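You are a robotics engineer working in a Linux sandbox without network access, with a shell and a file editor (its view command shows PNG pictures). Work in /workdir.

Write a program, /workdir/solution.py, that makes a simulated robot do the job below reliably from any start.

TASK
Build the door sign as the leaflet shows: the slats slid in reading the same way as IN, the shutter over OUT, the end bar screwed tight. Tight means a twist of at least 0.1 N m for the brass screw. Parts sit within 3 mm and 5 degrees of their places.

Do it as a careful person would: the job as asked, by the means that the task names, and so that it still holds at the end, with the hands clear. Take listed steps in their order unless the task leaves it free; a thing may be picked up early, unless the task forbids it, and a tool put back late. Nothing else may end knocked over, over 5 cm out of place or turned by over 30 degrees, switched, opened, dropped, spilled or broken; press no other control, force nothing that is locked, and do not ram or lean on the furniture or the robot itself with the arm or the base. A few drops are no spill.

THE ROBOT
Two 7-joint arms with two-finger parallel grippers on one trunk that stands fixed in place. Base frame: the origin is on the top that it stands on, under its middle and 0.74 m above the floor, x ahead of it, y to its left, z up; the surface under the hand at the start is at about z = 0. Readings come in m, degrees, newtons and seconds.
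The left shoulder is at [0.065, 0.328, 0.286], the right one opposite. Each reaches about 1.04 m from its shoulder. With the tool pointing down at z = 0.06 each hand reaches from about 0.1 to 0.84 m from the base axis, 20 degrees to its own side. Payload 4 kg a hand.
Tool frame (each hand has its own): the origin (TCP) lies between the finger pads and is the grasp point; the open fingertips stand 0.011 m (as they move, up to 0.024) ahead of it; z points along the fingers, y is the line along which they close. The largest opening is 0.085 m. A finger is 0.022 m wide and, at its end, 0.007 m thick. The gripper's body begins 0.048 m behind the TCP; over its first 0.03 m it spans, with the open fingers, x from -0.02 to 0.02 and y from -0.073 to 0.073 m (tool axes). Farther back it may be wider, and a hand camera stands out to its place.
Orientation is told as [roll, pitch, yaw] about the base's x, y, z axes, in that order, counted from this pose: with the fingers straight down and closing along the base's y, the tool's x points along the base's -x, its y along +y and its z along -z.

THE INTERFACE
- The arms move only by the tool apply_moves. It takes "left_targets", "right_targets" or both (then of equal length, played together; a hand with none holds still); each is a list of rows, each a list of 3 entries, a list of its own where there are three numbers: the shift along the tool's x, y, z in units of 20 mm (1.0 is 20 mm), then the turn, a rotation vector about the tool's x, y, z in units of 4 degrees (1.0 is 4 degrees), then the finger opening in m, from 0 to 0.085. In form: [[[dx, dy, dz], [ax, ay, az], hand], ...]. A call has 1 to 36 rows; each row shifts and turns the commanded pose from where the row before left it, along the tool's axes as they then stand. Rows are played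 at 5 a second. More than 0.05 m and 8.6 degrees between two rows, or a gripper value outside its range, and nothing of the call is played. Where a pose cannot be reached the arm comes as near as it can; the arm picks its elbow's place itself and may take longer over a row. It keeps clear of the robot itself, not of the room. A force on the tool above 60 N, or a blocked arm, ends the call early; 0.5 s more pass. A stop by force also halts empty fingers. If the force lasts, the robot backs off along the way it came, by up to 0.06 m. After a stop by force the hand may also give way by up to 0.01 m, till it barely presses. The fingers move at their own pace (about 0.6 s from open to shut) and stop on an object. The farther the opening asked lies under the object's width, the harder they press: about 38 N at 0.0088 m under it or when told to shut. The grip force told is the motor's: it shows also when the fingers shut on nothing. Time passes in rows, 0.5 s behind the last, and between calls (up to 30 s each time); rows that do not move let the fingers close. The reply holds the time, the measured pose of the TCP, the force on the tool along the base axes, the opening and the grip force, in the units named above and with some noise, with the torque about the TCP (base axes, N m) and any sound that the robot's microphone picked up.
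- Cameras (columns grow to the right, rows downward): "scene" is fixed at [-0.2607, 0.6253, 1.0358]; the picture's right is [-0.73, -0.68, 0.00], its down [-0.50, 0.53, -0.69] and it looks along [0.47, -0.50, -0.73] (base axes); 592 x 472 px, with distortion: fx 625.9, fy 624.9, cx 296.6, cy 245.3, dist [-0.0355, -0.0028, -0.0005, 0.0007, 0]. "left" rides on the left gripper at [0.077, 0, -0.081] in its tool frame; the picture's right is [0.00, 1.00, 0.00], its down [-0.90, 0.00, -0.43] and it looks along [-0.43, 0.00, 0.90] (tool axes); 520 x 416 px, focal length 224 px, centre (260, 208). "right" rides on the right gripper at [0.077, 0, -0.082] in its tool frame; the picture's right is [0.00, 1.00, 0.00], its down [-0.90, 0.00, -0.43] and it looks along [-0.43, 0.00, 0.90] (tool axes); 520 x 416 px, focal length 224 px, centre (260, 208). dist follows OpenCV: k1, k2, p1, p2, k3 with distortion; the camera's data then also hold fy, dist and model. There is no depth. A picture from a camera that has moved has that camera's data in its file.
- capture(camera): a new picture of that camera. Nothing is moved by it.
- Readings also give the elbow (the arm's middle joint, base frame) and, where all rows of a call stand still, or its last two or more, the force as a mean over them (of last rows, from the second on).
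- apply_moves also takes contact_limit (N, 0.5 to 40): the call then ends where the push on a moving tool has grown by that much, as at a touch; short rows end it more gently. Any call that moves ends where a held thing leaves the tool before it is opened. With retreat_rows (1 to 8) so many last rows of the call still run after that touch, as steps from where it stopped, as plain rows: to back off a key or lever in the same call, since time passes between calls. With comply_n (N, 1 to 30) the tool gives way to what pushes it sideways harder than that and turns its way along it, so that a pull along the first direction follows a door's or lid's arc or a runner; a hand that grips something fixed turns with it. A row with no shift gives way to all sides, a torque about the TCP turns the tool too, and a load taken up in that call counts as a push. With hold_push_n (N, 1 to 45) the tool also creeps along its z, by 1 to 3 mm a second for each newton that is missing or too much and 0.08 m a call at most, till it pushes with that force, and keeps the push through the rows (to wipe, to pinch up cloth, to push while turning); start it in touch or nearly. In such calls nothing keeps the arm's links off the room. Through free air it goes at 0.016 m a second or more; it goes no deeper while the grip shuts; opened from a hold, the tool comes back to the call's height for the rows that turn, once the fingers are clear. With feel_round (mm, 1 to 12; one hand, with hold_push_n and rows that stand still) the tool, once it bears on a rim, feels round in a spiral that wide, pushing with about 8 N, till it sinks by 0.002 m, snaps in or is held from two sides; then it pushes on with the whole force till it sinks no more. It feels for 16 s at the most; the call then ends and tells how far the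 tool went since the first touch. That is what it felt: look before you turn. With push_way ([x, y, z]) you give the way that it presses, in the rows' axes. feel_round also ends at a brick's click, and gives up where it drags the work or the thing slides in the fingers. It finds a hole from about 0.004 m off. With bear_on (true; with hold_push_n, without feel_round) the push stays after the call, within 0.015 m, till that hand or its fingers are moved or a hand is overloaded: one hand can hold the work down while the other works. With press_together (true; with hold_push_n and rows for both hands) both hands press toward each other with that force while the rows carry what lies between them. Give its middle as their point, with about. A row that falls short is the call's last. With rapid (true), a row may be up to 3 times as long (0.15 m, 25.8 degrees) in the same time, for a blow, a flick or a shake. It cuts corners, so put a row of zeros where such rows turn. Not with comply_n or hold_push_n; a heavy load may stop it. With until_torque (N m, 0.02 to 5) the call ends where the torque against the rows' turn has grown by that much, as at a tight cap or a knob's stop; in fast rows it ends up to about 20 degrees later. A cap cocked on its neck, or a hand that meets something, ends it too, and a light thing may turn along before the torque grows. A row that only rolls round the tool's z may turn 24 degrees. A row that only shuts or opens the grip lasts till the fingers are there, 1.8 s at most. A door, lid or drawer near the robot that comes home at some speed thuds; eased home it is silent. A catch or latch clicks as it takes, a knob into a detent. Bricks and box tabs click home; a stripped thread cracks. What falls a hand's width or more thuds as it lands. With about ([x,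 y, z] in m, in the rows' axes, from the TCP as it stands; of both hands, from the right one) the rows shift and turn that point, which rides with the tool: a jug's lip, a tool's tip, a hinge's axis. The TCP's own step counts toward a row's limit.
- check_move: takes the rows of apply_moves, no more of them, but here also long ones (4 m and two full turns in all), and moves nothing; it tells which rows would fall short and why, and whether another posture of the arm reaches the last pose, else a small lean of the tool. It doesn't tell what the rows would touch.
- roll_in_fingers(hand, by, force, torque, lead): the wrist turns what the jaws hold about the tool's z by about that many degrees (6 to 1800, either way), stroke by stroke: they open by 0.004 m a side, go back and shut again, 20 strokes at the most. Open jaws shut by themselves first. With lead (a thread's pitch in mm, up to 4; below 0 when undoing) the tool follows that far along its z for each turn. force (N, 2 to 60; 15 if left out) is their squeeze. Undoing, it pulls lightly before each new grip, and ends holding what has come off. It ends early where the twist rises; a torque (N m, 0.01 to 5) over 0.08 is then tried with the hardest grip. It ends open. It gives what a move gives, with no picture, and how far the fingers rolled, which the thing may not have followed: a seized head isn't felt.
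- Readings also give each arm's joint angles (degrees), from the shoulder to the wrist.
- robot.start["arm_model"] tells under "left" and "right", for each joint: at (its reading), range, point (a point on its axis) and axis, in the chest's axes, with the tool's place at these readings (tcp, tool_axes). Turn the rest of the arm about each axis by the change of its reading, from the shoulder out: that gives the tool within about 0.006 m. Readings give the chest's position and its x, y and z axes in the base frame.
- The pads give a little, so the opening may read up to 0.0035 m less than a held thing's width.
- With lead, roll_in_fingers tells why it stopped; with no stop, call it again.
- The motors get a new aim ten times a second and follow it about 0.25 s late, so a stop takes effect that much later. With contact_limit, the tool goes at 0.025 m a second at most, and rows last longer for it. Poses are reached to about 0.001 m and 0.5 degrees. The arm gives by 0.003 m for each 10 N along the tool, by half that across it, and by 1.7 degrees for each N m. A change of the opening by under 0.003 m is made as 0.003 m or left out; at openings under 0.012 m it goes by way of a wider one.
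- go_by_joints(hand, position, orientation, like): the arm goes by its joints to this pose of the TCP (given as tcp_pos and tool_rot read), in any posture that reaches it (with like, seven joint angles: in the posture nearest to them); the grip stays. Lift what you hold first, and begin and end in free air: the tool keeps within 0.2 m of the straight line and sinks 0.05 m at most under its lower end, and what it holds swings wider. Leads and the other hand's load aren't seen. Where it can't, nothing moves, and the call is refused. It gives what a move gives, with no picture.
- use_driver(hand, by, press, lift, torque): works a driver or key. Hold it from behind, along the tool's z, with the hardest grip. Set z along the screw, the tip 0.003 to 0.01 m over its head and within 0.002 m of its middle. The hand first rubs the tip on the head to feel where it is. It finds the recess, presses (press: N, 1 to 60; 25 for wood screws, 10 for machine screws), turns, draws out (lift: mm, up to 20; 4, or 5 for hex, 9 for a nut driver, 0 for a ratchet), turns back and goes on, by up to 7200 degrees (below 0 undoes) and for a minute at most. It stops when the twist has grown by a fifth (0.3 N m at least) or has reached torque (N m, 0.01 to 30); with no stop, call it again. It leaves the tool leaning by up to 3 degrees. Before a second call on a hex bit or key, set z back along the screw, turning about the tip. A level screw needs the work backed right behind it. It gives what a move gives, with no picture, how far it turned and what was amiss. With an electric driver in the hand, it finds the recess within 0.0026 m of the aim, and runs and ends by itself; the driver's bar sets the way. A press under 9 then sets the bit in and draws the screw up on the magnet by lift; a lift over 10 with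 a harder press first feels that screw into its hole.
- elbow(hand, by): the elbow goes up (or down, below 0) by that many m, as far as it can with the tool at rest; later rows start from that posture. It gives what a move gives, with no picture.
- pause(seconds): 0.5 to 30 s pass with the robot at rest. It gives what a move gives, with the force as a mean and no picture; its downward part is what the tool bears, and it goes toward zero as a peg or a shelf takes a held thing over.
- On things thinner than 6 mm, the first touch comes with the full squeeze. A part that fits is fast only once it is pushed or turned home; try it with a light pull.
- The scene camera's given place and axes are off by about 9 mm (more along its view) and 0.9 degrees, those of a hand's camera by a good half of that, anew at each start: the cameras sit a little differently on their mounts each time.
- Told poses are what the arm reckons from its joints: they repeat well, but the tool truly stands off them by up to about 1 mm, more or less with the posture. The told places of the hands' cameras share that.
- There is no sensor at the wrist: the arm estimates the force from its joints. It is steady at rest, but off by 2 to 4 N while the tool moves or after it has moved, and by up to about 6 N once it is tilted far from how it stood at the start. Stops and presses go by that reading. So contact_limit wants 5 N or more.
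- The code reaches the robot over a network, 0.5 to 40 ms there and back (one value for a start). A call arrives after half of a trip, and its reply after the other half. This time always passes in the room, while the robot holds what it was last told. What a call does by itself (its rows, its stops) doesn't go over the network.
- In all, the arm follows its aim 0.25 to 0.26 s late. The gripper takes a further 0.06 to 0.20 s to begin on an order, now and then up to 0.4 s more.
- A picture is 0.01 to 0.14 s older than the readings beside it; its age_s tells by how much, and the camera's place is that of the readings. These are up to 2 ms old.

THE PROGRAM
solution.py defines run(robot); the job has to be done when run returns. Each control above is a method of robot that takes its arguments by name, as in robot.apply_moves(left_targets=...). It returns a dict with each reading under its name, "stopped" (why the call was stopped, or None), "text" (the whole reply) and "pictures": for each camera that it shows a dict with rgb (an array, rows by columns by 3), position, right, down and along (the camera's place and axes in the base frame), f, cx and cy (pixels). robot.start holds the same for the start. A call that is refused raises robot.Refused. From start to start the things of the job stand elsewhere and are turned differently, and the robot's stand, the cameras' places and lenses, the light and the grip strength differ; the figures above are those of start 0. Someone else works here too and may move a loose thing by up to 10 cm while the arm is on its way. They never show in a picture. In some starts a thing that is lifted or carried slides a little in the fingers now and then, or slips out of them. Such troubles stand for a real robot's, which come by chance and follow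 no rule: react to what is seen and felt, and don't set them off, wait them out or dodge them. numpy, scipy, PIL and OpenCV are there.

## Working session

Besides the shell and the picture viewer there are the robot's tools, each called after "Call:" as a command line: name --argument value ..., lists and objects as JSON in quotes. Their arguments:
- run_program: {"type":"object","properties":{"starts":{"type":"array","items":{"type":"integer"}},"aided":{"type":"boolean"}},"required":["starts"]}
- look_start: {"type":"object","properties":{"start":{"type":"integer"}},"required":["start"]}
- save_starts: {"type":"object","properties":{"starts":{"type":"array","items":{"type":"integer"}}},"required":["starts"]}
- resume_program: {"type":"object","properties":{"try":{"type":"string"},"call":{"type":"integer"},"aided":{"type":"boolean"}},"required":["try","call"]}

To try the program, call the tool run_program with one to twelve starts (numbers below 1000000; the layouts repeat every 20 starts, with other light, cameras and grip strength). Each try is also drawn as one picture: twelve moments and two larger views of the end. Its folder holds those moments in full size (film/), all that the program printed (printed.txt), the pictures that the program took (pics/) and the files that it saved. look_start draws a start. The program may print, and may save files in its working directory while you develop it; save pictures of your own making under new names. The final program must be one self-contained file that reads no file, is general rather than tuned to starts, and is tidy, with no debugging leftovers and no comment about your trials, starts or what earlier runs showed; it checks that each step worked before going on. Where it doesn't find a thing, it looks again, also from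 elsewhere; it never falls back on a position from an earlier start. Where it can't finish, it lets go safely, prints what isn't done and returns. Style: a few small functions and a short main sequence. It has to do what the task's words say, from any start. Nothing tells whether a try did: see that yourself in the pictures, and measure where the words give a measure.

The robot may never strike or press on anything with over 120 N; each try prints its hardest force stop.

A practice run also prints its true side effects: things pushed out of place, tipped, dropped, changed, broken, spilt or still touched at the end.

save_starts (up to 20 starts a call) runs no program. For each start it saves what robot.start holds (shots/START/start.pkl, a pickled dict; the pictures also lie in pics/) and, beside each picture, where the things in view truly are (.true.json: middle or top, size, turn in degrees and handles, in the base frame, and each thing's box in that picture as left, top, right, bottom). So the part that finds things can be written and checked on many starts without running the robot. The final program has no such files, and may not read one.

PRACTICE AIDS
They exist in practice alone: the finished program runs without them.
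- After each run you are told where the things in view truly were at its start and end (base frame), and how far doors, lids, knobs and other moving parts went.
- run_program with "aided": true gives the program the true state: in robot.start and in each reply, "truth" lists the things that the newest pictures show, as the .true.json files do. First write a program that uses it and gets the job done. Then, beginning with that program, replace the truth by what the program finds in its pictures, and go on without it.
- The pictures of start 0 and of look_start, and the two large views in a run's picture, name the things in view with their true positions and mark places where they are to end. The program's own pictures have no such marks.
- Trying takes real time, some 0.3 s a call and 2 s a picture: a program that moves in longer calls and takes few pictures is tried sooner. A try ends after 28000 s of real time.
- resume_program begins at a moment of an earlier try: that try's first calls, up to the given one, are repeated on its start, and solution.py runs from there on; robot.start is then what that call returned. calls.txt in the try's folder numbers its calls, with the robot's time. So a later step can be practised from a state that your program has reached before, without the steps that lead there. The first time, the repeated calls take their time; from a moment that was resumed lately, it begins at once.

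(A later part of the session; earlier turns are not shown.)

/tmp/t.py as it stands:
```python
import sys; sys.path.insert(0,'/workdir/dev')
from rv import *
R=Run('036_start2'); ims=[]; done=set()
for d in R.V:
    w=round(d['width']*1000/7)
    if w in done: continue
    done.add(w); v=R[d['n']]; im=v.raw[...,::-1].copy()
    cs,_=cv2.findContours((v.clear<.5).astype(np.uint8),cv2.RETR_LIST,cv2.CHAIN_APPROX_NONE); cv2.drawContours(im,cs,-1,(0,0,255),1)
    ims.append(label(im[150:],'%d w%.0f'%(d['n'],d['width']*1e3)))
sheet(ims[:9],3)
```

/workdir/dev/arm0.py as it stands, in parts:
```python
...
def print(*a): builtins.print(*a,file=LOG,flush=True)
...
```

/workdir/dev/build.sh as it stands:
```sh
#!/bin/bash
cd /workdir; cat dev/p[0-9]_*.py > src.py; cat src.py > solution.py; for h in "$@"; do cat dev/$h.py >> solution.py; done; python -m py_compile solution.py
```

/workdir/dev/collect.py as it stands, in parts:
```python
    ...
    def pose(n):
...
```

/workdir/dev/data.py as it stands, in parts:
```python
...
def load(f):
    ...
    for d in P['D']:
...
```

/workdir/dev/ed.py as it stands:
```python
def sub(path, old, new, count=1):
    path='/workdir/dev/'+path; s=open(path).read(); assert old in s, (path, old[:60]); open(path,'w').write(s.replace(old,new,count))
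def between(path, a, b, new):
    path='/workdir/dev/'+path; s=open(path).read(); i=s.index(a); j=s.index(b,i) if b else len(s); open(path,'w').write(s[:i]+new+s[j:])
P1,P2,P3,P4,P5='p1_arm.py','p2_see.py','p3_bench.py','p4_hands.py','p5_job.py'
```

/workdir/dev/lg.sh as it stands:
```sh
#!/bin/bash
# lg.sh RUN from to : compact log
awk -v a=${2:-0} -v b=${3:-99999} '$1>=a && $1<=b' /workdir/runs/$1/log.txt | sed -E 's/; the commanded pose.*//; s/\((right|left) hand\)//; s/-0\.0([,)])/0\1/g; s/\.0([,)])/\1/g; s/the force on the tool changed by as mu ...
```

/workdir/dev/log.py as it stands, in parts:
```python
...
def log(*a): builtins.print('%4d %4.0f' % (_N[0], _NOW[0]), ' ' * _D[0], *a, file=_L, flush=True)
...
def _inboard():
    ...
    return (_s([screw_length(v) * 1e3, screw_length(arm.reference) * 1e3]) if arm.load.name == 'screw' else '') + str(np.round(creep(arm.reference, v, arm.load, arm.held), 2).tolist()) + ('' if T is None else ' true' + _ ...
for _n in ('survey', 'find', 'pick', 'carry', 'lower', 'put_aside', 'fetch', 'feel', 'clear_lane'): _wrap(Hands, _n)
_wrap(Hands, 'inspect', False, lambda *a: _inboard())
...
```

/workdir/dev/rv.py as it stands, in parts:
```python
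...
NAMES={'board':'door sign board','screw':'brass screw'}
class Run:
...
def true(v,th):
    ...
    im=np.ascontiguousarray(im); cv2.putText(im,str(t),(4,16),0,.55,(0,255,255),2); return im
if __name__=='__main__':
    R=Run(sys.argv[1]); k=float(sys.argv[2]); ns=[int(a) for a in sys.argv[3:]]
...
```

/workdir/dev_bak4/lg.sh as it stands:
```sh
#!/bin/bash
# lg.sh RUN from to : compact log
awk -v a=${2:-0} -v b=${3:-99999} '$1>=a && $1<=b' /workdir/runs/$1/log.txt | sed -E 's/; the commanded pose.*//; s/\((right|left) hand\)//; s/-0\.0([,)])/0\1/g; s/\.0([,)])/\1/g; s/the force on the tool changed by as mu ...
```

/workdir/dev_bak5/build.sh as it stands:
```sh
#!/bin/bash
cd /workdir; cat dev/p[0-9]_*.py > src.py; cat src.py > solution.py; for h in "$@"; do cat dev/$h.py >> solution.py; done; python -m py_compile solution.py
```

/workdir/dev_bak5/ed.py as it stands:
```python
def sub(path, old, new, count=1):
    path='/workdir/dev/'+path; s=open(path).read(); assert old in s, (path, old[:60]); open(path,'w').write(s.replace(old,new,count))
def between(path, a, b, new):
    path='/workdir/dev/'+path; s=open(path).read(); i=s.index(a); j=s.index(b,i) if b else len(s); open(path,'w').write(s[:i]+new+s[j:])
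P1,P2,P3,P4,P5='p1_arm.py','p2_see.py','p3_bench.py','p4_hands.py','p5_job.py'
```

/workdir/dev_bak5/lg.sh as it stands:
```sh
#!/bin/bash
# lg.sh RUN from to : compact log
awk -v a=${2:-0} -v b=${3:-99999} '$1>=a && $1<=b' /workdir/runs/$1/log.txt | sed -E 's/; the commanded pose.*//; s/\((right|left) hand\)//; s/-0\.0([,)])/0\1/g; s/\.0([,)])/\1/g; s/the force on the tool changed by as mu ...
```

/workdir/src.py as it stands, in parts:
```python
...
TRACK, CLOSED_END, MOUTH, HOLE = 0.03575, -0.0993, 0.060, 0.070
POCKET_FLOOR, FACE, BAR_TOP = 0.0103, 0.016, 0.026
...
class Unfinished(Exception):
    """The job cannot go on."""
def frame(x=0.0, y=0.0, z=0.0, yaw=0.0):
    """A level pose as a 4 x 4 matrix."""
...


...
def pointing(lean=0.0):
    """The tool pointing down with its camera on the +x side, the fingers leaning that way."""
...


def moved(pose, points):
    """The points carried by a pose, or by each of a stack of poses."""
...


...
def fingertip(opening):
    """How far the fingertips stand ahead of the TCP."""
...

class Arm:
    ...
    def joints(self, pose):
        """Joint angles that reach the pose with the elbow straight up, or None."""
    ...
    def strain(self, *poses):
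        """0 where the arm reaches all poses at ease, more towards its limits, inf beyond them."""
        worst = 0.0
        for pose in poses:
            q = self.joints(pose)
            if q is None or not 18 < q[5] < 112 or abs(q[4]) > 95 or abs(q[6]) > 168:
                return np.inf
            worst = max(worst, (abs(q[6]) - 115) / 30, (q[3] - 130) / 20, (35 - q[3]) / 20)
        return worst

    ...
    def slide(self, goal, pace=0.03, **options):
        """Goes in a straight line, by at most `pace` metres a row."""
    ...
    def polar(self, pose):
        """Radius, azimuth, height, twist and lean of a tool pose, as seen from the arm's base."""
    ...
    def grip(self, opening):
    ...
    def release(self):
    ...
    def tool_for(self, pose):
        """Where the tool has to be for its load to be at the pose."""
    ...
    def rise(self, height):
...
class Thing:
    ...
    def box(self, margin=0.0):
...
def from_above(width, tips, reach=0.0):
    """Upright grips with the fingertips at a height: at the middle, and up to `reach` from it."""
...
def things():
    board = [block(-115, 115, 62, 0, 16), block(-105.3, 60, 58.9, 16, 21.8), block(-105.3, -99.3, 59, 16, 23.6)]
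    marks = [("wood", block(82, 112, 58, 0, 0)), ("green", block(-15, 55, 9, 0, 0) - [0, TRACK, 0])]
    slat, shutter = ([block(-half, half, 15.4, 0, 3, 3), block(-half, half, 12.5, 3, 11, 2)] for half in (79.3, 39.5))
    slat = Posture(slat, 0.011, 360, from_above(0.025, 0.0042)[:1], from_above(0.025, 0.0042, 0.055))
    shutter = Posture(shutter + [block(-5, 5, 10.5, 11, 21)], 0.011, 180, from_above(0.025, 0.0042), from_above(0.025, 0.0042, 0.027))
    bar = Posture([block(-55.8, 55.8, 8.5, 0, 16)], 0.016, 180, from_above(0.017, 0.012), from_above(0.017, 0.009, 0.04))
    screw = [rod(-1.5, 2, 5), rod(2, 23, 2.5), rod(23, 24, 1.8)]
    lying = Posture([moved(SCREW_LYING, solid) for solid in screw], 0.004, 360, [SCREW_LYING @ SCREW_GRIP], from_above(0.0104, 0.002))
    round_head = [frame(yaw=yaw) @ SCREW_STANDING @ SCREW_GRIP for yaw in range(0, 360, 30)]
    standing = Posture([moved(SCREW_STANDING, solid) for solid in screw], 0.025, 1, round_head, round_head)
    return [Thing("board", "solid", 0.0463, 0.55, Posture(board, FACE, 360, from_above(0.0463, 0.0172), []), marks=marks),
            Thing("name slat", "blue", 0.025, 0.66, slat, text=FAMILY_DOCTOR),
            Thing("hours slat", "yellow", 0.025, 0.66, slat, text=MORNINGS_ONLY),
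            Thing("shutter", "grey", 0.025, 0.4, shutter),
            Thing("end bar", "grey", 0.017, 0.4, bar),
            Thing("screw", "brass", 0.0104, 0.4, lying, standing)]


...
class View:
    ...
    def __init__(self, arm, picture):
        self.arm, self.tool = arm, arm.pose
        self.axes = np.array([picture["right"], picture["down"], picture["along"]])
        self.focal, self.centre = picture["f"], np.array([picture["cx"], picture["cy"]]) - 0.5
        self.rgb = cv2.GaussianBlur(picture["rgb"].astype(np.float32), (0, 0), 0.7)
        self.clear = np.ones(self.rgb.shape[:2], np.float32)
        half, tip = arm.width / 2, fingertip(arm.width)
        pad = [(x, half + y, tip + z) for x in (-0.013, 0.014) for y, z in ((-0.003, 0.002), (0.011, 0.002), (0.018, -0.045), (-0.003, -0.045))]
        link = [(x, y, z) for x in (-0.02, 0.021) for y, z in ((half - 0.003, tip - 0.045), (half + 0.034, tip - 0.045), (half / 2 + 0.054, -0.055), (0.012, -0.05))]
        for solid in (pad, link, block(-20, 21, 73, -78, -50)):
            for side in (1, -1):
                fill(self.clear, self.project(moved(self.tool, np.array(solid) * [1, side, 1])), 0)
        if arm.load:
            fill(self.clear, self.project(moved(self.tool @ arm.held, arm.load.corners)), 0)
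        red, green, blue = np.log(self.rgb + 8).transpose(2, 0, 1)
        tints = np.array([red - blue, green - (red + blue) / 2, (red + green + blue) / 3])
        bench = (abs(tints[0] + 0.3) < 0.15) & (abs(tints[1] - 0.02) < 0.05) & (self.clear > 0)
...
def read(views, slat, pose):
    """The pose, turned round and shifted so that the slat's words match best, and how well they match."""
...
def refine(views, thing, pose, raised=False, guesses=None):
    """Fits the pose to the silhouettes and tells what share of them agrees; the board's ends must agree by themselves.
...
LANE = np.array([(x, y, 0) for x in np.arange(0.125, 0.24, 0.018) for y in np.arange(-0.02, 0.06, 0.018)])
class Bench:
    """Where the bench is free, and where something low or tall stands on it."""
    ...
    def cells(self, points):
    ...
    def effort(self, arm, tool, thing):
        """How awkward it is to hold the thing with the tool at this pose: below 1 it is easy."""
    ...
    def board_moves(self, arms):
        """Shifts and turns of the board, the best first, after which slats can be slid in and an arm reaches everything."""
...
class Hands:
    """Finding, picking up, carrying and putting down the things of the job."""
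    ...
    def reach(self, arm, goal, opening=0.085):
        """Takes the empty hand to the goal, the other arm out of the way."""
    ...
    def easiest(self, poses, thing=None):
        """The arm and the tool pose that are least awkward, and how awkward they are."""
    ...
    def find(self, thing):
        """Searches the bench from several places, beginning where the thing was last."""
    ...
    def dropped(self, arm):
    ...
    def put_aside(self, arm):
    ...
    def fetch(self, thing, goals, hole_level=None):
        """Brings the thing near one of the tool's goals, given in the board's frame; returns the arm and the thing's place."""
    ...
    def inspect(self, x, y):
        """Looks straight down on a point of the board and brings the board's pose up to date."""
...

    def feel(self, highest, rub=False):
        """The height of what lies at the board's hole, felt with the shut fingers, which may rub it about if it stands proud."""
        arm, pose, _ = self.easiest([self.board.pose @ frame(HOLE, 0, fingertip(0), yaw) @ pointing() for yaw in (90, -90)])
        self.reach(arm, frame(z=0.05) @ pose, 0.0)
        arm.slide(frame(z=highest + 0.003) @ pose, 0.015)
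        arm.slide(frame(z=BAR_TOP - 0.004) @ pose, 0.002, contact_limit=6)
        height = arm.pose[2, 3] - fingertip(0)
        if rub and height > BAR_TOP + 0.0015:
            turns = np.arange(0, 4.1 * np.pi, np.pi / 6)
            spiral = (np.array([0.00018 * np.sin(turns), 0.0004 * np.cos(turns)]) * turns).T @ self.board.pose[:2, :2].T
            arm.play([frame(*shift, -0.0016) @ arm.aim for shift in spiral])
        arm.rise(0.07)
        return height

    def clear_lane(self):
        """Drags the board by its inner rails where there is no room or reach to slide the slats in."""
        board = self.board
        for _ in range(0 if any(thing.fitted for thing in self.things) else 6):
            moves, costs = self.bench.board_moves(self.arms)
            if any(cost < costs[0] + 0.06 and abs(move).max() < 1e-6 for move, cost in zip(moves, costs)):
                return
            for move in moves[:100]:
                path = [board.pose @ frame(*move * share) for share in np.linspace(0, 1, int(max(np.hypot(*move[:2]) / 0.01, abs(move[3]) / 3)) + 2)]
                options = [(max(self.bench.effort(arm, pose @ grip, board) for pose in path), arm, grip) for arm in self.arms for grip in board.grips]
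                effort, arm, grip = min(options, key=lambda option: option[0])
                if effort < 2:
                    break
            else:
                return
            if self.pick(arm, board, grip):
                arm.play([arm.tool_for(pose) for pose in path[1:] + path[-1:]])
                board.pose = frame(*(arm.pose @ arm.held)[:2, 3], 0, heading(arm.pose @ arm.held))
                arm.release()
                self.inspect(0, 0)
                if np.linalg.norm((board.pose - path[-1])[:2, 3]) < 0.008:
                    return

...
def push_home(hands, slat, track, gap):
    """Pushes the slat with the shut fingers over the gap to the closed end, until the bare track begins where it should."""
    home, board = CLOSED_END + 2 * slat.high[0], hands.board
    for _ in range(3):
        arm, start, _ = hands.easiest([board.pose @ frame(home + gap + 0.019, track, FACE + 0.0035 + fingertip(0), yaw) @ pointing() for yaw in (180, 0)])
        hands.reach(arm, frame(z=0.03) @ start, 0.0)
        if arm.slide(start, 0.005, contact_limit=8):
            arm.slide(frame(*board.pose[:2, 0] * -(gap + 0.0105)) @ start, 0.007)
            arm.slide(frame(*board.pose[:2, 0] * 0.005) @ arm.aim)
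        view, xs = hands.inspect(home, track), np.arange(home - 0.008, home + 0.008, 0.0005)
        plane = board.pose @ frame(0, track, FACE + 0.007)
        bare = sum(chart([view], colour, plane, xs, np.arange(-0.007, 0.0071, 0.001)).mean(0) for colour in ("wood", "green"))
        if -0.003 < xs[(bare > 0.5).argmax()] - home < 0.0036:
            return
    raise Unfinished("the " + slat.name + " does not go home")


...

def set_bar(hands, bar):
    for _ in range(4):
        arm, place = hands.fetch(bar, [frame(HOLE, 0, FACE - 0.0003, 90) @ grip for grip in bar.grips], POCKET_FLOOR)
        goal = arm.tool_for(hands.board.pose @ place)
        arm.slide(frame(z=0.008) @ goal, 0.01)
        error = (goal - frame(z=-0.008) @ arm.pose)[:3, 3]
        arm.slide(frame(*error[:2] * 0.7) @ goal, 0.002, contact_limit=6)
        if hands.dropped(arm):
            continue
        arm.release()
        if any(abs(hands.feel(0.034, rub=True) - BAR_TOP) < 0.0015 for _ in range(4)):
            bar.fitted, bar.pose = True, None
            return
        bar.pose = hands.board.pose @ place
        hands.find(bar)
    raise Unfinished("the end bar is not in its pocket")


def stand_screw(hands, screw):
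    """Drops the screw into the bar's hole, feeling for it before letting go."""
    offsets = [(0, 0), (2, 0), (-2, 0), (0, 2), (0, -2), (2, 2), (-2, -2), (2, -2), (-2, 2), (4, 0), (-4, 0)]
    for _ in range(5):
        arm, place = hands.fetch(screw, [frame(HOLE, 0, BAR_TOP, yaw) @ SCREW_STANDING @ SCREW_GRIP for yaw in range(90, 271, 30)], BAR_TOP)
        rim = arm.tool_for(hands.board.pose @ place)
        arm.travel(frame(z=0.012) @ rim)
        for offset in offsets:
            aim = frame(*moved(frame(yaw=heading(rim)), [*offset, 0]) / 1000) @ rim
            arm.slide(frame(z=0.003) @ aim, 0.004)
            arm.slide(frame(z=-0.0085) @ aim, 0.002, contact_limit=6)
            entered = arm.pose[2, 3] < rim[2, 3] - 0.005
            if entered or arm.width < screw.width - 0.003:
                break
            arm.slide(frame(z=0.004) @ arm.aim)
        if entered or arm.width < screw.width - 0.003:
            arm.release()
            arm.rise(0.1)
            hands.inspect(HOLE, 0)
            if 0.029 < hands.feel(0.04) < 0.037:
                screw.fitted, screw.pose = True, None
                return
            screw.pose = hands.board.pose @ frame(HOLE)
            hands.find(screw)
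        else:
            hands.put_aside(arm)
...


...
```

View /tmp/o.png

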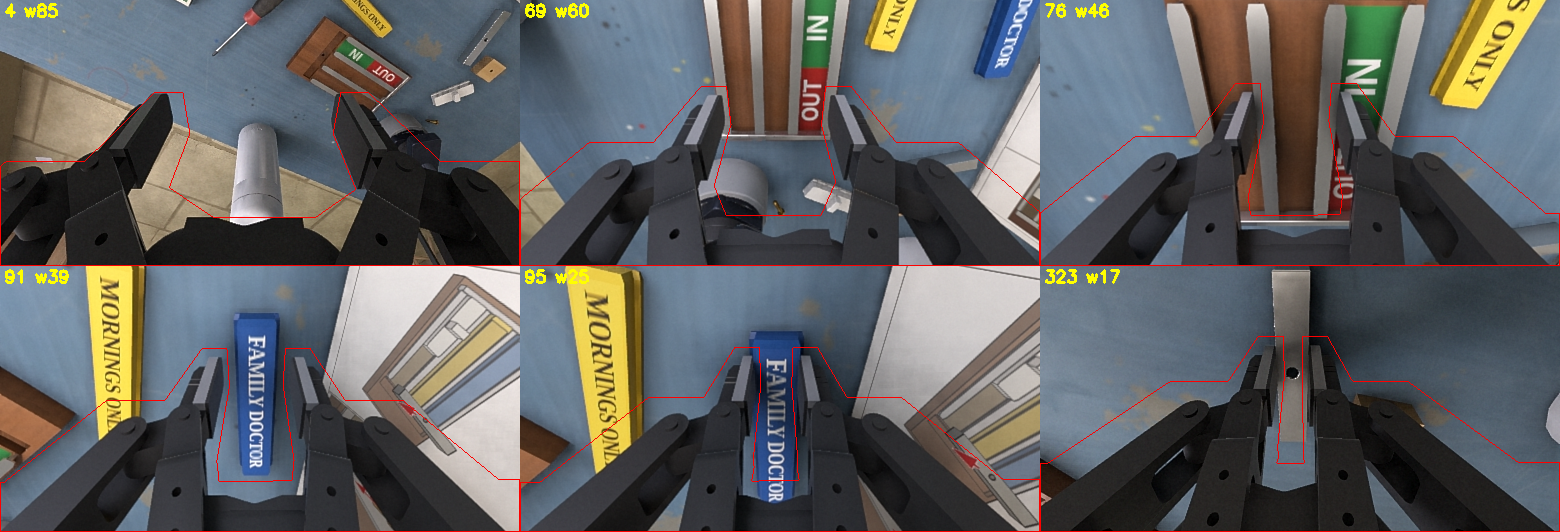

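```bash
cd /workdir/dev; python3 - <<'EOF'
from ed import *
sub(P2, '''((half - 0.003, tip - 0.045), (half + 0.034, tip - 0.045), (half / 2 + 0.054, -0.055), (0.012, -0.05))]''', '''((half - 0.003, knuckle), (half + 0.029, knuckle), (half / 2 + 0.051, -0.055), (0.012, -0.05))]''')
sub(P2, '''        half, tip = arm.width / 2, fingertip(arm.width)
''', '''        half, tip = arm.width / 2, fingertip(arm.width)
        knuckle = tip / 2 - 0.042
''')
sub(P2, "(0.018, -0.045), (-0.003, -0.045))]", "(0.018, -0.054), (-0.003, -0.054))]")
EOF
cd ..; dev/build.sh log; python3 /tmp/t.py; cat > /tmp/t2.py <<'EOF'
import sys; sys.path.insert(0,'/workdir/dev')
from rv import *
B=things()[0]
for run in sys.argv[1:]:
    R=Run(run); out=[]
    for d in R.V:
        if d['load'] not in ('shutter','name slat','hours slat'): continue
        v=R[d['n']]; P=true(v,B)
        if P is None: continue
        res=[refine([v],B,P@frame(s)) for s in (0,.008,.016)]
        out.append('%d %s '%(d['n'],d['load'][:2])+'/'.join('%.2f:%.1f'%(s,(np.linalg.inv(P)@p)[0,3]*1e3) for p,s in res))
    print(run,' | '.join(out))
EOF
python3 /tmp/t2.py 036_start4 036_start2 036_start9 036_start13
```

```text
036_start4 103 na 0.98:-0.2/0.10:7.9/0.10:14.4 | 109 na 0.97:0.6/0.97:0.6/0.10:8.2 | 144 ho 0.98:1.0/0.10:8.1/0.10:16.2 | 151 ho 0.96:0.5/0.97:0.5/0.10:16.5 | 219 sh 0.96:-0.0/0.17:13.2/0.17:18.4 | 242 sh 0.99:-0.1/0.99:-0.1/0.20:15.3 | 246 sh 0.98:-0.3/0.98:-0.3/0.86:6.7 | 249 sh 0.98:-0.3/0.98:-0.3/0.17:7.7 | 285 sh 0.98:-0.3/0.98:-0.2/0.20:14.9 | 289 sh 0.98:-0.3/0.98:-0.3/0.86:7.0 | 292 sh 0.98:-0.1/0.98:-0.1/0.17:8.1 | 321 sh 0.98:-0.3/0.98:-0.3/0.20:15.0 | 339 sh 0.98:-0.3/0.98:-0.3/0.16:15.4 | 343 sh 0.98:0.3/0.98:0.3/0.85:8.3 | 346 sh 0.98:-0.4/0.98:-0.4/0.10:12.3 | 364 sh 0.98:0.0/0.98:0.0/0.20:15.0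 | 368 sh 0.98:-0.2/0.98:-0.2/0.86:7.9 | 371 sh 0.98:-0.0/0.13:7.5/0.13:7.5 | 411 sh 0.98:-0.2/0.98:-0.2/0.20:15.2 | 415 sh 0.99:0.3/0.98:0.3/0.84:8.1 | 418 sh 0.98:0.3/0.98:0.4/0.17:8.4 | 442 sh 0.98:0.6/0.98:0.6/0.23:16.2 | 446 sh 0.98:0.3/0.98:0.2/0.37:7.7 | 449 sh 0.98:0.2/0.98:0.3/0.17:13.7
036_start2 122 na 0.95:0.9/0.10:5.4/0.12:22.2 | 128 na 0.97:0.6/0.97:0.5/0.23:23.1 | 163 ho 0.95:0.8/0.98:0.8/0.10:13.1 | 170 ho 0.98:0.4/0.97:0.4/0.10:16.1 | 213 sh 0.98:-0.3/0.10:3.9/0.10:12.7 | 217 sh 0.90:-0.6/0.91:-0.6/0.78:10.0 | 221 sh 0.99:-0.5/0.10:4.1/0.10:10.1 | 247 sh 0.98:-0.4/0.10:1.9/0.10:11.1 | 252 sh 0.91:-1.0/0.90:-1.1/0.82:5.5 | 256 sh 0.97:-0.3/0.98:-0.3/0.10:9.2 | 286 sh 0.97:-0.4/0.10:4.4/0.10:11.4 | 293 sh 0.92:-0.4/0.95:-0.4/0.83:7.3
036_start9 178 na 0.95:0.0/0.10:8.8/0.10:17.1 | 182 na 0.98:-0.3/0.10:4.6/0.10:10.7 | 233 ho 0.98:-0.5/0.10:7.8/0.10:15.6 | 237 ho 0.95:-0.3/0.96:-0.3/0.10:16.6 | 323 sh 0.98:-0.6/0.10:5.5/0.10:13.4 | 327 sh 0.86:-0.8/0.87:-0.4/0.76:7.4
036_start13 98 na 0.96:-0.5/0.10:3.3/0.10:12.0 | 105 na 0.98:-1.1/0.10:4.9/0.10:15.0 | 176 ho 0.98:-0.2/0.98:-0.2/0.10:15.8 | 180 ho 0.95:-0.7/0.10:6.3/0.10:14.7 | 222 sh 0.98:-1.0/0.98:-1.0/0.10:11.6 | 229 sh 0.98:-1.4/0.96:-1.4/0.90:5.8
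```

View /tmp/o.png

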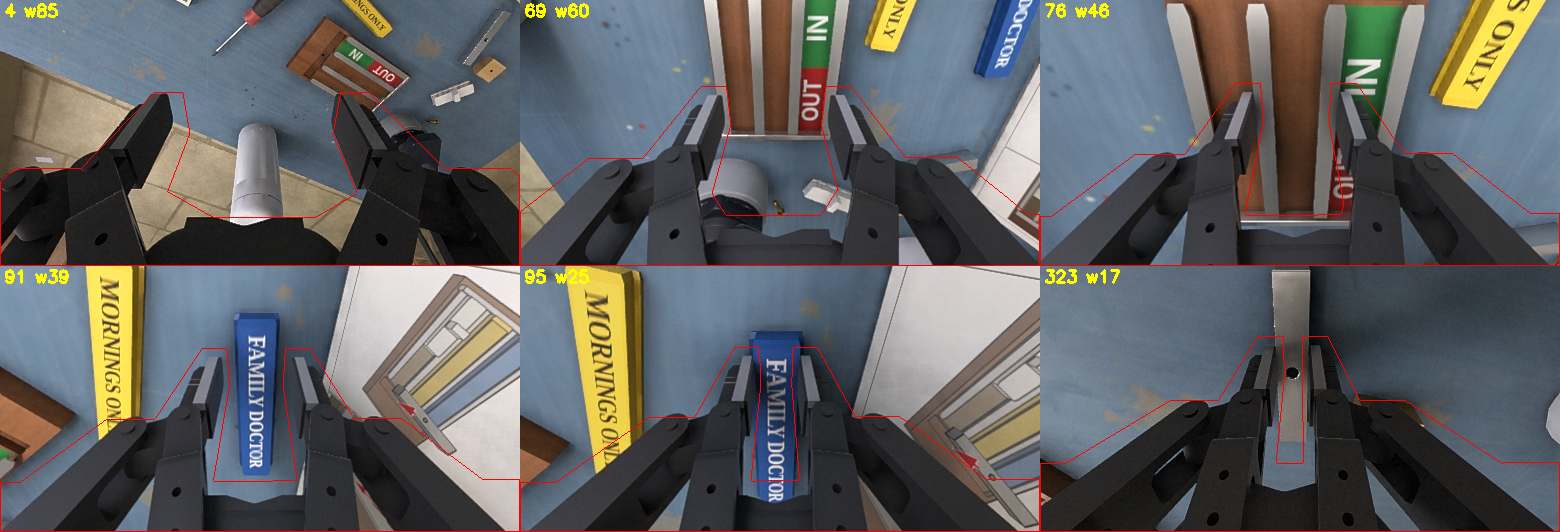

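```bash
cd /workdir; cat >> dev/rv.py <<'EOF'
def hands_of(run, n):
    R=Run(run); start=int(run.split('start')[1].split('_')[0])
    first=pickle.load(open('/workdir/shots/%d/start.pkl'%(start%20),'rb'))
    h=Hands(types.SimpleNamespace(start=first))
    k=next(i for i,v in enumerate(R.V) if v['poses']['screw'] is not None)
    for t in h.things: t.pose=R.V[k]['poses'][t.name]
    h.arms=[a for a in h.arms if a.polar(h.board.pose)[0]<.85]
    views=[R[v['n']] for v in R.V[:k] if v['side'] in [a.side for a in h.arms]]
    h.bench=Bench(views,h.things,h.arms)
    last=[v for v in R.V if v['n']<=n][-1]
    if last['poses']['screw'] is not None:
        for t in h.things: t.pose=last['poses'][t.name]; t.fitted=t.pose is None
    return h
def plan_pic(h, extra=(), out='/tmp/o.png'):
    b=h.bench; im=np.dstack([255*(b.low>0)]*3).astype(np.uint8); im[b.tall<0]=(0,0,160); im=cv2.resize(im,None,fx=3,fy=3,interpolation=0)
    px=lambda p:np.round(b.cells(np.array(p))*3).astype(np.int32)
    for t in h.things:
        if t.pose is not None:
            cv2.polylines(im,[cv2.convexHull(px(moved(t.pose,t.box())))],True,(255,0,0),2); cv2.putText(im,t.name[:4],tuple(px(t.pose[:3,3]).tolist()),0,.4,(0,128,0),1)
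    for p in moved(h.board.pose,LANE): cv2.circle(im,tuple(px(p).tolist()),1,(0,160,255),-1)
    for a in h.arms:
        for r in (.05,.25,.71): cv2.circle(im,tuple(px([*a.base,0]).tolist()),int(r/b.STEP*3),(200,0,200),1)
    for P in extra: cv2.polylines(im,[cv2.convexHull(px(moved(P,h.board.box())))],True,(0,200,0),1); cv2.circle(im,tuple(px(moved(P,[.2,0,0])).tolist()),4,(0,200,0),-1)
    im=im[::-1]; cv2.imwrite(out,im[100:950,100:950]); return im
EOF
python3 - <<'EOF'
import re
s=open('/workdir/dev/rv.py').read()
i=s.index("if __name__=='__main__':"); j=s.index('def hands_of')
open('/workdir/dev/rv.py','w').write(s[:i]+s[j:]+s[i:j])
EOF
cat > /tmp/t.py <<'EOF'
import sys; sys.path.insert(0,'/workdir/dev')
from rv import *
h=hands_of('036_start1',999); board=h.board
moves,costs=h.bench.board_moves(h.arms)
print(np.c_[moves[:12]*[1e3,1e3,1,1],costs[:12]*100])
for move,c in list(zip(moves,costs))[:100:8]:
    path=[board.pose@frame(*move*s) for s in np.linspace(0,1,12)]
    print(move*[1e3,1e3,1,1],round(c,2),[np.round([h.bench.effort(a,p@g,board) for p in path],1).tolist() for a in h.arms for g in board.grips])
plan_pic(h,[board.pose@frame(*m) for m in moves[:2]])
EOF
python3 /tmp/t.py; W=150 dev/lg.sh 036_start1 | grep -v settled | tail -12
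```

```text
34 63 locate [v34] board [0.156, -0.574] 0.15 0.05 OK (157.5,-568.6,0,113) true(-2,1.4,12,0) tilt0
34 63 calibrate -> [5] [3.664, 0.033, 2.253, -1.735, -2.848, 7.948](156.9,-571.6,0,113.4) true(0.5,-0.3,12,-0.4) tilt0
34 63 locate [8] name slat [0.157, -0.572] 0.55 0.1 OK (435.7,-446.1,0,-103.8) true(-1.1,0,6,-0.2) tilt0
34 63 locate [8] hours slat [0.157, -0.572] 0.55 0.1 OK (306.3,-577.2,0,-82.4) true(0.8,-0.4,6,0.4) tilt0
34 63 locate [8] shutter [0.157, -0.572] 0.55 0.1 OK (432.6,-585.8,0,175.1) true(0.6,0.3,11,179.9) tilt0
34 63 locate [8] end bar [0.157, -0.572] 0.55 0.1 OK (324.7,-424.2,0,44.4) true(0.4,-0.1,8,179.6) tilt0
34 63 locate [8] screw [0.157, -0.572] 0.55 0.1 OK (409,-847.9,0,159) true(0.7,0.3,4,111) tilt82
34 63 clear_lane 
34 63 start_in_track name slat 0.03575 0.0005
34 63 fetch name slat [(145.3,35.8,44.5,180)]
34 63 detour name slat [(145.3,35.8,44.5,180)] -> [inf,None,None,None] 
39 85 END ho(-64.7,-134.4,6,165)Traceback (most recent call last):
  File "/tmp/t.py", line 3, in <module>
    h=hands_of('036_start1',999); board=h.board
  File "/workdir/dev/rv.py", line 38, in hands_of
    k=next(i for i,v in enumerate(R.V) if v['poses']['screw'] is not None)
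StopIteration
```

View /tmp/o.png

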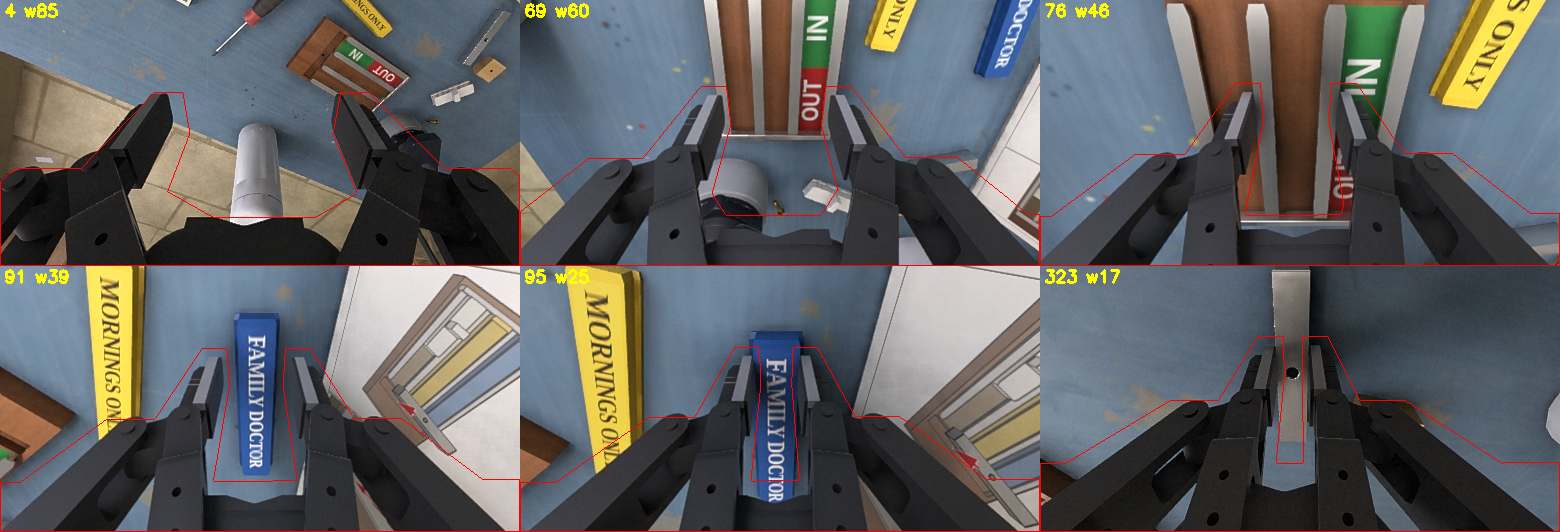

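```bash
cd /workdir; python3 - <<'EOF'
s=open('/workdir/dev/rv.py').read()
s=s.replace("""    k=next(i for i,v in enumerate(R.V) if v['poses']['screw'] is not None)
    for t in h.things: t.pose=R.V[k]['poses'][t.name]
""","""    k=next((i for i,v in enumerate(R.V) if v['poses']['screw'] is not None),len(R.V))
    for t in h.things:
        t.pose=R.V[k]['poses'][t.name] if k<len(R.V) else frame(*R.V[-1]['truth'][NAMES.get(t.name,t.name)]['centre'][:2],0,R.V[-1]['truth'][NAMES.get(t.name,t.name)]['yaw']+90*(t.name=='end bar'))
""")
open('/workdir/dev/rv.py','w').write(s)
EOF
python3 /tmp/t.py
```

```text
[[ -20.    20.     0.   -90.    20.3]
 [ -80.    40.     0.   -75.    20.4]
 [ -20.    40.     0.   -90.    20.7]
 [ -80.    60.     0.   -75.    21. ]
 [ -40.    40.     0.   -90.    21. ]
 [-120.    40.     0.   -60.    21.1]
 [-100.    40.     0.   -75.    21.5]
 [ -60.    40.     0.   -90.    21.6]
 [ -40.    60.     0.   -90.    21.6]
 [-120.    60.     0.   -60.    21.7]
 [ -80.    80.     0.   -75.    21.9]
 [-100.    60.     0.   -75.    22.1]]
[-20.  20.   0. -90.] 0.2 [[inf, inf, inf, inf, inf, inf, inf, inf, inf, inf, inf, inf], [inf, inf, inf, inf, inf, inf, inf, inf, inf, inf, inf, inf]]
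[-40.  60.   0. -90.] 0.22 [[inf, inf, inf, inf, inf, inf, inf, inf, inf, inf, inf, inf], [inf, inf, inf, inf, inf, inf, inf, inf, inf, inf, inf, inf]]
[-100.   80.    0.  -75.] 0.23 [[inf, inf, inf, inf, inf, inf, 0.0, 0.0, 0.0, 0.0, 0.0, 0.0], [inf, inf, inf, inf, inf, inf, 1.1, 0.9, 0.7, 0.5, 0.3, 0.1]]
[ -40.   40.    0. -105.] 0.23 [[inf, inf, inf, inf, inf, inf, inf, inf, inf, inf, inf, inf], [inf, inf, inf, inf, inf, inf, inf, inf, inf, inf, inf, inf]]
[ -40.   60.    0. -105.] 0.24 [[inf, inf, inf, inf, inf, inf, inf, inf, inf, inf, inf, inf], [inf, inf, inf, inf, inf, inf, inf, inf, inf, inf, inf, inf]]
[-140.   60.    0.  -75.] 0.25 [[inf, inf, inf, inf, inf, 0.0, 0.0, 0.0, 0.0, 0.0, 0.0, 0.0], [inf, inf, inf, inf, inf, 1.2, 1.0, 0.8, 0.6, 0.4, 0.2, 0.0]]
[-100.   40.    0.  -90.] 0.25 [[inf, inf, inf, inf, inf, inf, 0.0, 0.0, 0.0, 0.0, 0.0, 0.0], [inf, inf, inf, inf, inf, inf, 0.7, 0.4, 0.2, 0.0, 0.0, 0.0]]
[-160.   80.    0.  -60.] 0.25 [[inf, inf, inf, inf, 0.0, 0.0, 0.0, 0.0, 0.0, 0.0, 0.0, 0.0], [inf, inf, inf, inf, 1.6, 1.5, 1.3, 1.2, 1.0, 0.9, 0.7, 0.5]]
[ -80.   80.    0. -105.] 0.26 [[inf, inf, inf, inf, inf, inf, inf, 0.0, 0.0, 0.0, 0.0, 0.0], [inf, inf, inf, inf, inf, inf, inf, 0.3, 0.0, 0.0, 0.0, 0.0]]
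[ -40.   60.    0. -120.] 0.26 [[inf, inf, inf, inf, inf, inf, inf, inf, inf, inf, inf, inf], [inf, inf, inf, inf, inf, inf, inf, inf, inf, inf, inf, inf]]
[ -20.   80.    0. -120.] 0.27 [[inf, inf, inf, inf, inf, inf, inf, inf, inf, inf, inf, inf], [inf, inf, inf, inf, inf, inf, inf, inf, inf, inf, inf, inf]]
[-120.  120.    0.  -75.] 0.27 [[inf, inf, inf, inf, inf, 0.0, 0.0, 0.0, 0.0, 0.0, 0.0, 0.0], [inf, inf, inf, inf, inf, 1.4, 1.2, 1.0, 0.8, 0.7, 0.5, 0.3]]
[-220.  -20.    0.    0.] 0.27 [[inf, inf, inf, 0.0, 0.0, 0.0, 0.0, 0.0, 0.0, 0.0, 0.0, 0.0], [inf, inf, inf, inf, inf, inf, inf, inf, inf, inf, inf, inf]]
```

View /tmp/o.png

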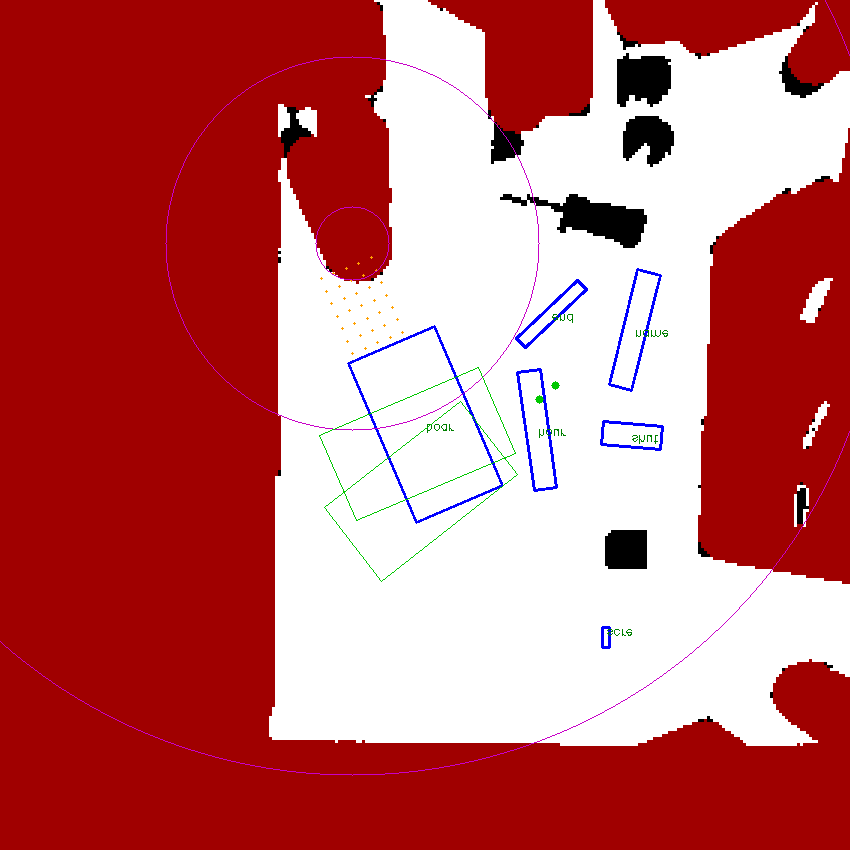

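```bash
cd /workdir/dev; python3 - <<'EOF'
from ed import *
sub(P2, "from_above(0.0463, 0.0172), [])", "from_above(0.0463, 0.0172, 0.044), [])")
sub(P4, "options = [(max(self.bench.effort(arm, pose @ grip, board) for pose in path), arm, grip) for arm in self.arms for grip in board.grips]",
 "options = [(max(self.bench.effort(arm, pose @ grip, board) for pose in path) + 5 * abs(grip[0, 3]), arm, grip)\n                           for arm in self.arms for grip in board.grips]")
EOF
cd ..; dev/build.sh log; W=150 dev/lg.sh 036_start19 | grep -v -E "settled|confirm" | tail -8; cat > /tmp/t.py <<'EOF'
import sys; sys.path.insert(0,'/workdir/dev')
from rv import *
h=hands_of('036_start1',999); board=h.board
moves,costs=h.bench.board_moves(h.arms)
for move,c in list(zip(moves,costs))[:6]:
    path=[board.pose@frame(*move*s) for s in np.linspace(0,1,12)]
    print(move*[1e3,1e3,1,1],round(c,2),[round(max([h.bench.effort(a,p@g,board) for p in path]),1) for a in h.arms for g in board.grips])
h=hands_of('036_start19',999); sh=h.things[3]
g=frame(MOUTH+.006+sh.high[0],-TRACK,FACE+.0005)@sh.grips[0]
for a in h.arms: print(a.side,[h.bench.effort(a,sh.pose@t,sh) for t in sh.grips],h.bench.effort(a,h.board.pose@g,sh),a.polar(h.board.pose@g),a.joints(h.board.pose@g))
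plan_pic(h)
EOF
python3 /tmp/t.py
```

```text
159 295 steady R v159 OK [[0.25, 0.98], [0, 1.0], [0, 0.98], [0, 0.99], [0, 0.98]] true(0.8,0.4,5.9,-0.3) tilt 0
163 301 push_home hours slat 0 0.1298
178 324 follow [v178] OK s0.83 (209.1,28.3,0,-61.3) true(-0.7,0.3,12,0.3) tilt0
178 324 inspect 0.0593 0 -> v178 na(-19.9,36.2,22,-1) ho(-20.1,0.9,22,0) en(138.1,-89.1,8,57)
178 324 start_in_track shutter -0.03575 0.0005
178 324 fetch shutter [(105.5,-35.8,44.5,180)]
178 324 detour shutter [(105.5,-35.8,44.5,180)] -> [inf,None,None,None] 
184 340 END na(-19.9,36.2,22,-1) ho(-20.1,0.9,22,0) en(138.1,-89.1,8,57)
[-20.  20.   0. -90.] 0.2 [inf, inf, inf, inf, inf, inf, inf, inf, inf, inf]
[-80.  40.   0. -75.] 0.2 [inf, inf, inf, inf, inf, inf, inf, inf, inf, inf]
[-20.  40.   0. -90.] 0.21 [inf, inf, inf, inf, inf, inf, inf, inf, inf, inf]
[-80.  60.   0. -75.] 0.21 [inf, inf, inf, inf, inf, inf, inf, inf, inf, inf]
[-40.  40.   0. -90.] 0.21 [inf, inf, inf, inf, inf, inf, inf, inf, inf, inf]
[-120.   40.    0.  -60.] 0.21 [inf, inf, inf, inf, inf, inf, inf, inf, inf, inf]
left [0.0, 0.0] inf [   0.4  -67.6    0.  -173.8    0. ] [ 67.6  39.4   0.  105.3   0.   35.3 173.8]
right [np.float64(1.029034379508849), 0.0] inf [ 0.3 55.1  0.  63.5  0. ] [ 55.1  29.    0.  133.4  -0.   17.6  63.5]
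```

View /tmp/o.png

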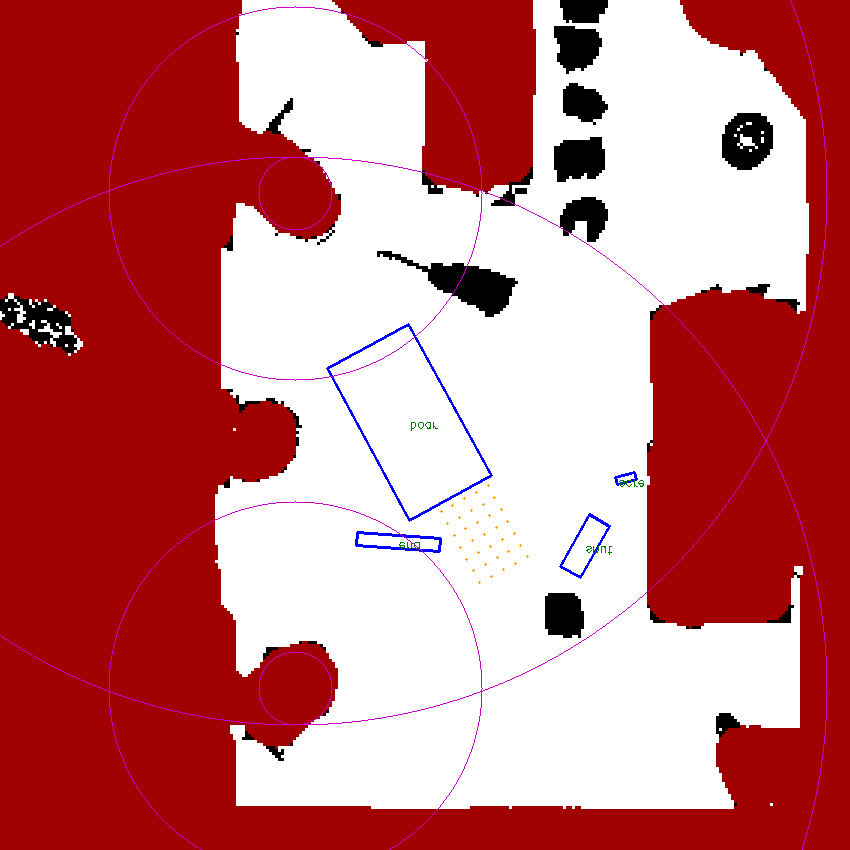

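```bash
cd /workdir/dev; python3 - <<'EOF'
from ed import *
sub(P1, "not 18 < q[5] < 112", "not 6 < q[5] < 112")
between(P4, '    def feel(self', '    def clear_lane', '''    def feel(self, highest):
        """The height of what lies at the board's hole, felt with the shut fingers."""
        arm, pose, _ = self.easiest([self.board.pose @ frame(HOLE, 0, fingertip(0), yaw) @ pointing() for yaw in (90, -90)])
        self.reach(arm, frame(z=0.05) @ pose, 0.0)
        arm.slide(frame(z=highest + 0.003) @ pose, 0.015)
        arm.slide(frame(z=BAR_TOP - 0.004) @ pose, 0.002, contact_limit=6)
        height = arm.pose[2, 3] - fingertip(0)
        arm.rise(0.07)
        return height

    def shove(self, end, gap):
        """Pushes with the shut fingers along -x over the gap to the end, a pose on the board at the fingertips' height."""
        end = self.board.pose @ end
        arm, start, _ = self.easiest([end @ frame(gap + 0.019, 0, fingertip(0), yaw) @ pointing() for yaw in (180, 0)])
        self.reach(arm, frame(z=0.03) @ start, 0.0)
        if arm.slide(start, 0.005, contact_limit=8):
            arm.slide(frame(*end[:2, 0] * -(gap + 0.008)) @ start, 0.007)
            arm.slide(frame(*end[:2, 0] * 0.005) @ arm.aim)
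        arm.rise(0.07)

''')
between(P5, '        arm, start, _ = hands.easiest([board.pose @ frame(home + gap', '        view, xs = hands.inspect(home, track)', '''        hands.shove(frame(home - 0.0025, track, FACE + 0.0035), gap + 0.0025)
''')
between(P5, 'def set_bar(', 'def stand_screw', '''def seat_bar(hands):
    """Whether the bar lies level in its pocket; one that rests on the rim is nudged in from its three free sides."""
    for _ in range(3):
        if abs(hands.feel(0.04) - BAR_TOP) < 0.0015:
            return True
        for x, y, yaw in ((0.008, 0.025, 0), (0.008, -0.025, 0), (0.003, 0.0555, 90), (0.003, -0.0555, -90)):
            hands.inspect(HOLE, 0)
            hands.shove(frame(HOLE + x, y, FACE + 0.002, yaw), 0.006)
        hands.inspect(HOLE, 0)
    return False


def set_bar(hands, bar):
    for _ in range(5):
        arm, place = hands.fetch(bar, [frame(HOLE + 0.0003, 0, FACE - 0.0003, 90) @ grip for grip in bar.grips], POCKET_FLOOR)
        goal = arm.tool_for(hands.board.pose @ place)
        arm.slide(frame(z=0.014) @ goal, 0.01)
        error = (goal - frame(z=-0.014) @ arm.pose)[:3, 3]
        arm.slide(frame(*error[:2] * 0.7) @ goal, 0.002, contact_limit=6)
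        if hands.dropped(arm):
            continue
        if arm.pose[2, 3] > goal[2, 3] + 0.003:
            hands.put_aside(arm)
            continue
        arm.release()
        if seat_bar(hands):
            bar.fitted, bar.pose = True, None
            return
        bar.pose = hands.board.pose @ place
        hands.find(bar)
    raise Unfinished("the end bar is not in its pocket")


''')
EOF
cd ..; cat > dev/x1.py <<'EOF'
def trial(hands):
    hands.inspect(HOLE, 0)
    log(_inboard())
    log('seat', seat_bar(hands))
    hands.inspect(HOLE, 0)
EOF
echo '{"runs":["036_start2"],"call":360,"fitted":["name slat","hours slat","shutter"]}' > dev/resume.json; sed -i "s/'feel', 'clear_lane')/'feel', 'clear_lane', 'shove')/" dev/log.py; dev/build.sh log resume x1; python3 /tmp/t.py | head -3
```

```text
[-20.  20.   0. -90.] 0.2 [np.float64(0.5), inf, inf, inf, np.float64(0.3), inf, inf, inf, np.float64(0.3), inf]
[-80.  40.   0. -75.] 0.2 [np.float64(0.5), inf, inf, inf, np.float64(0.3), inf, inf, inf, np.float64(0.1), inf]
[-20.  40.   0. -90.] 0.21 [np.float64(0.5), inf, inf, inf, np.float64(0.3), inf, inf, inf, np.float64(0.2), inf]
```

Call:
resume_program --try "036_start2" --call 360 --aided true

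```text
start 2: the program ran to its end; ended at 823 s after 127 calls; force stops 0; side effects: none; picture: runs/038_start2/film.png
truly, at the start (base frame, m): door sign board middle [0.196, 0.098, 0.012], turned 43.0 degrees; name slat middle [0.377, -0.029, 0.006], turned -132.0 degrees; hours slat middle [0.328, 0.067, 0.006], turned -146.0 degrees; shutter middle [0.08, -0.117, 0.011], turned -76.0 degrees; end bar middle [0.204, -0.158, 0.008], turned -121.0 degrees; brass screw middle [0.008, -0.08, 0.004], turned 68.0 degrees; leaflet middle [0.425, -0.185, 0.133], turned -135.0 degrees; cross screwdriver middle [0.351, 0.273, 0.015], turned 121.0 degrees; letter c middle [0.525, 0.183, 0.008], turned -149.0 degrees; letter e middle [0.575, 0.245, 0.008], turned -129.0 degrees; screw holder middle [0.129, -0.179, 0.009], turned -135.0 degrees; letter i middle [0.637, 0.296, 0.008], turned -155.0 degrees; letter a middle [0.688, 0.358, 0.008], turned -125.0 degrees; insulating tape middle [0.757, 0.106, 0.01], turned 45.0 degrees
truly, at the end (base frame, m): door sign board middle [0.121, 0.127, 0.012], turned -3.0 degrees; name slat middle [0.102, 0.163, 0.022], turned -3.0 degrees; hours slat middle [0.1, 0.127, 0.022], turned -3.0 degrees; shutter middle [0.06, 0.093, 0.027], turned 177.0 degrees; end bar middle [0.191, 0.124, 0.021], turned -3.0 degrees; brass screw middle [0.008, -0.08, 0.004], turned 68.0 degrees; cross screwdriver middle [0.351, 0.273, 0.015], turned 121.0 degrees; letter c middle [0.525, 0.183, 0.008], turned -149.0 degrees; leaflet middle [0.425, -0.185, 0.133], turned -135.0 degrees; screw holder middle [0.129, -0.179, 0.009], turned -135.0 degrees; letter e middle [0.575, 0.245, 0.008], turned -129.0 degrees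; letter i middle [0.637, 0.296, 0.008], turned -155.0 degrees
```

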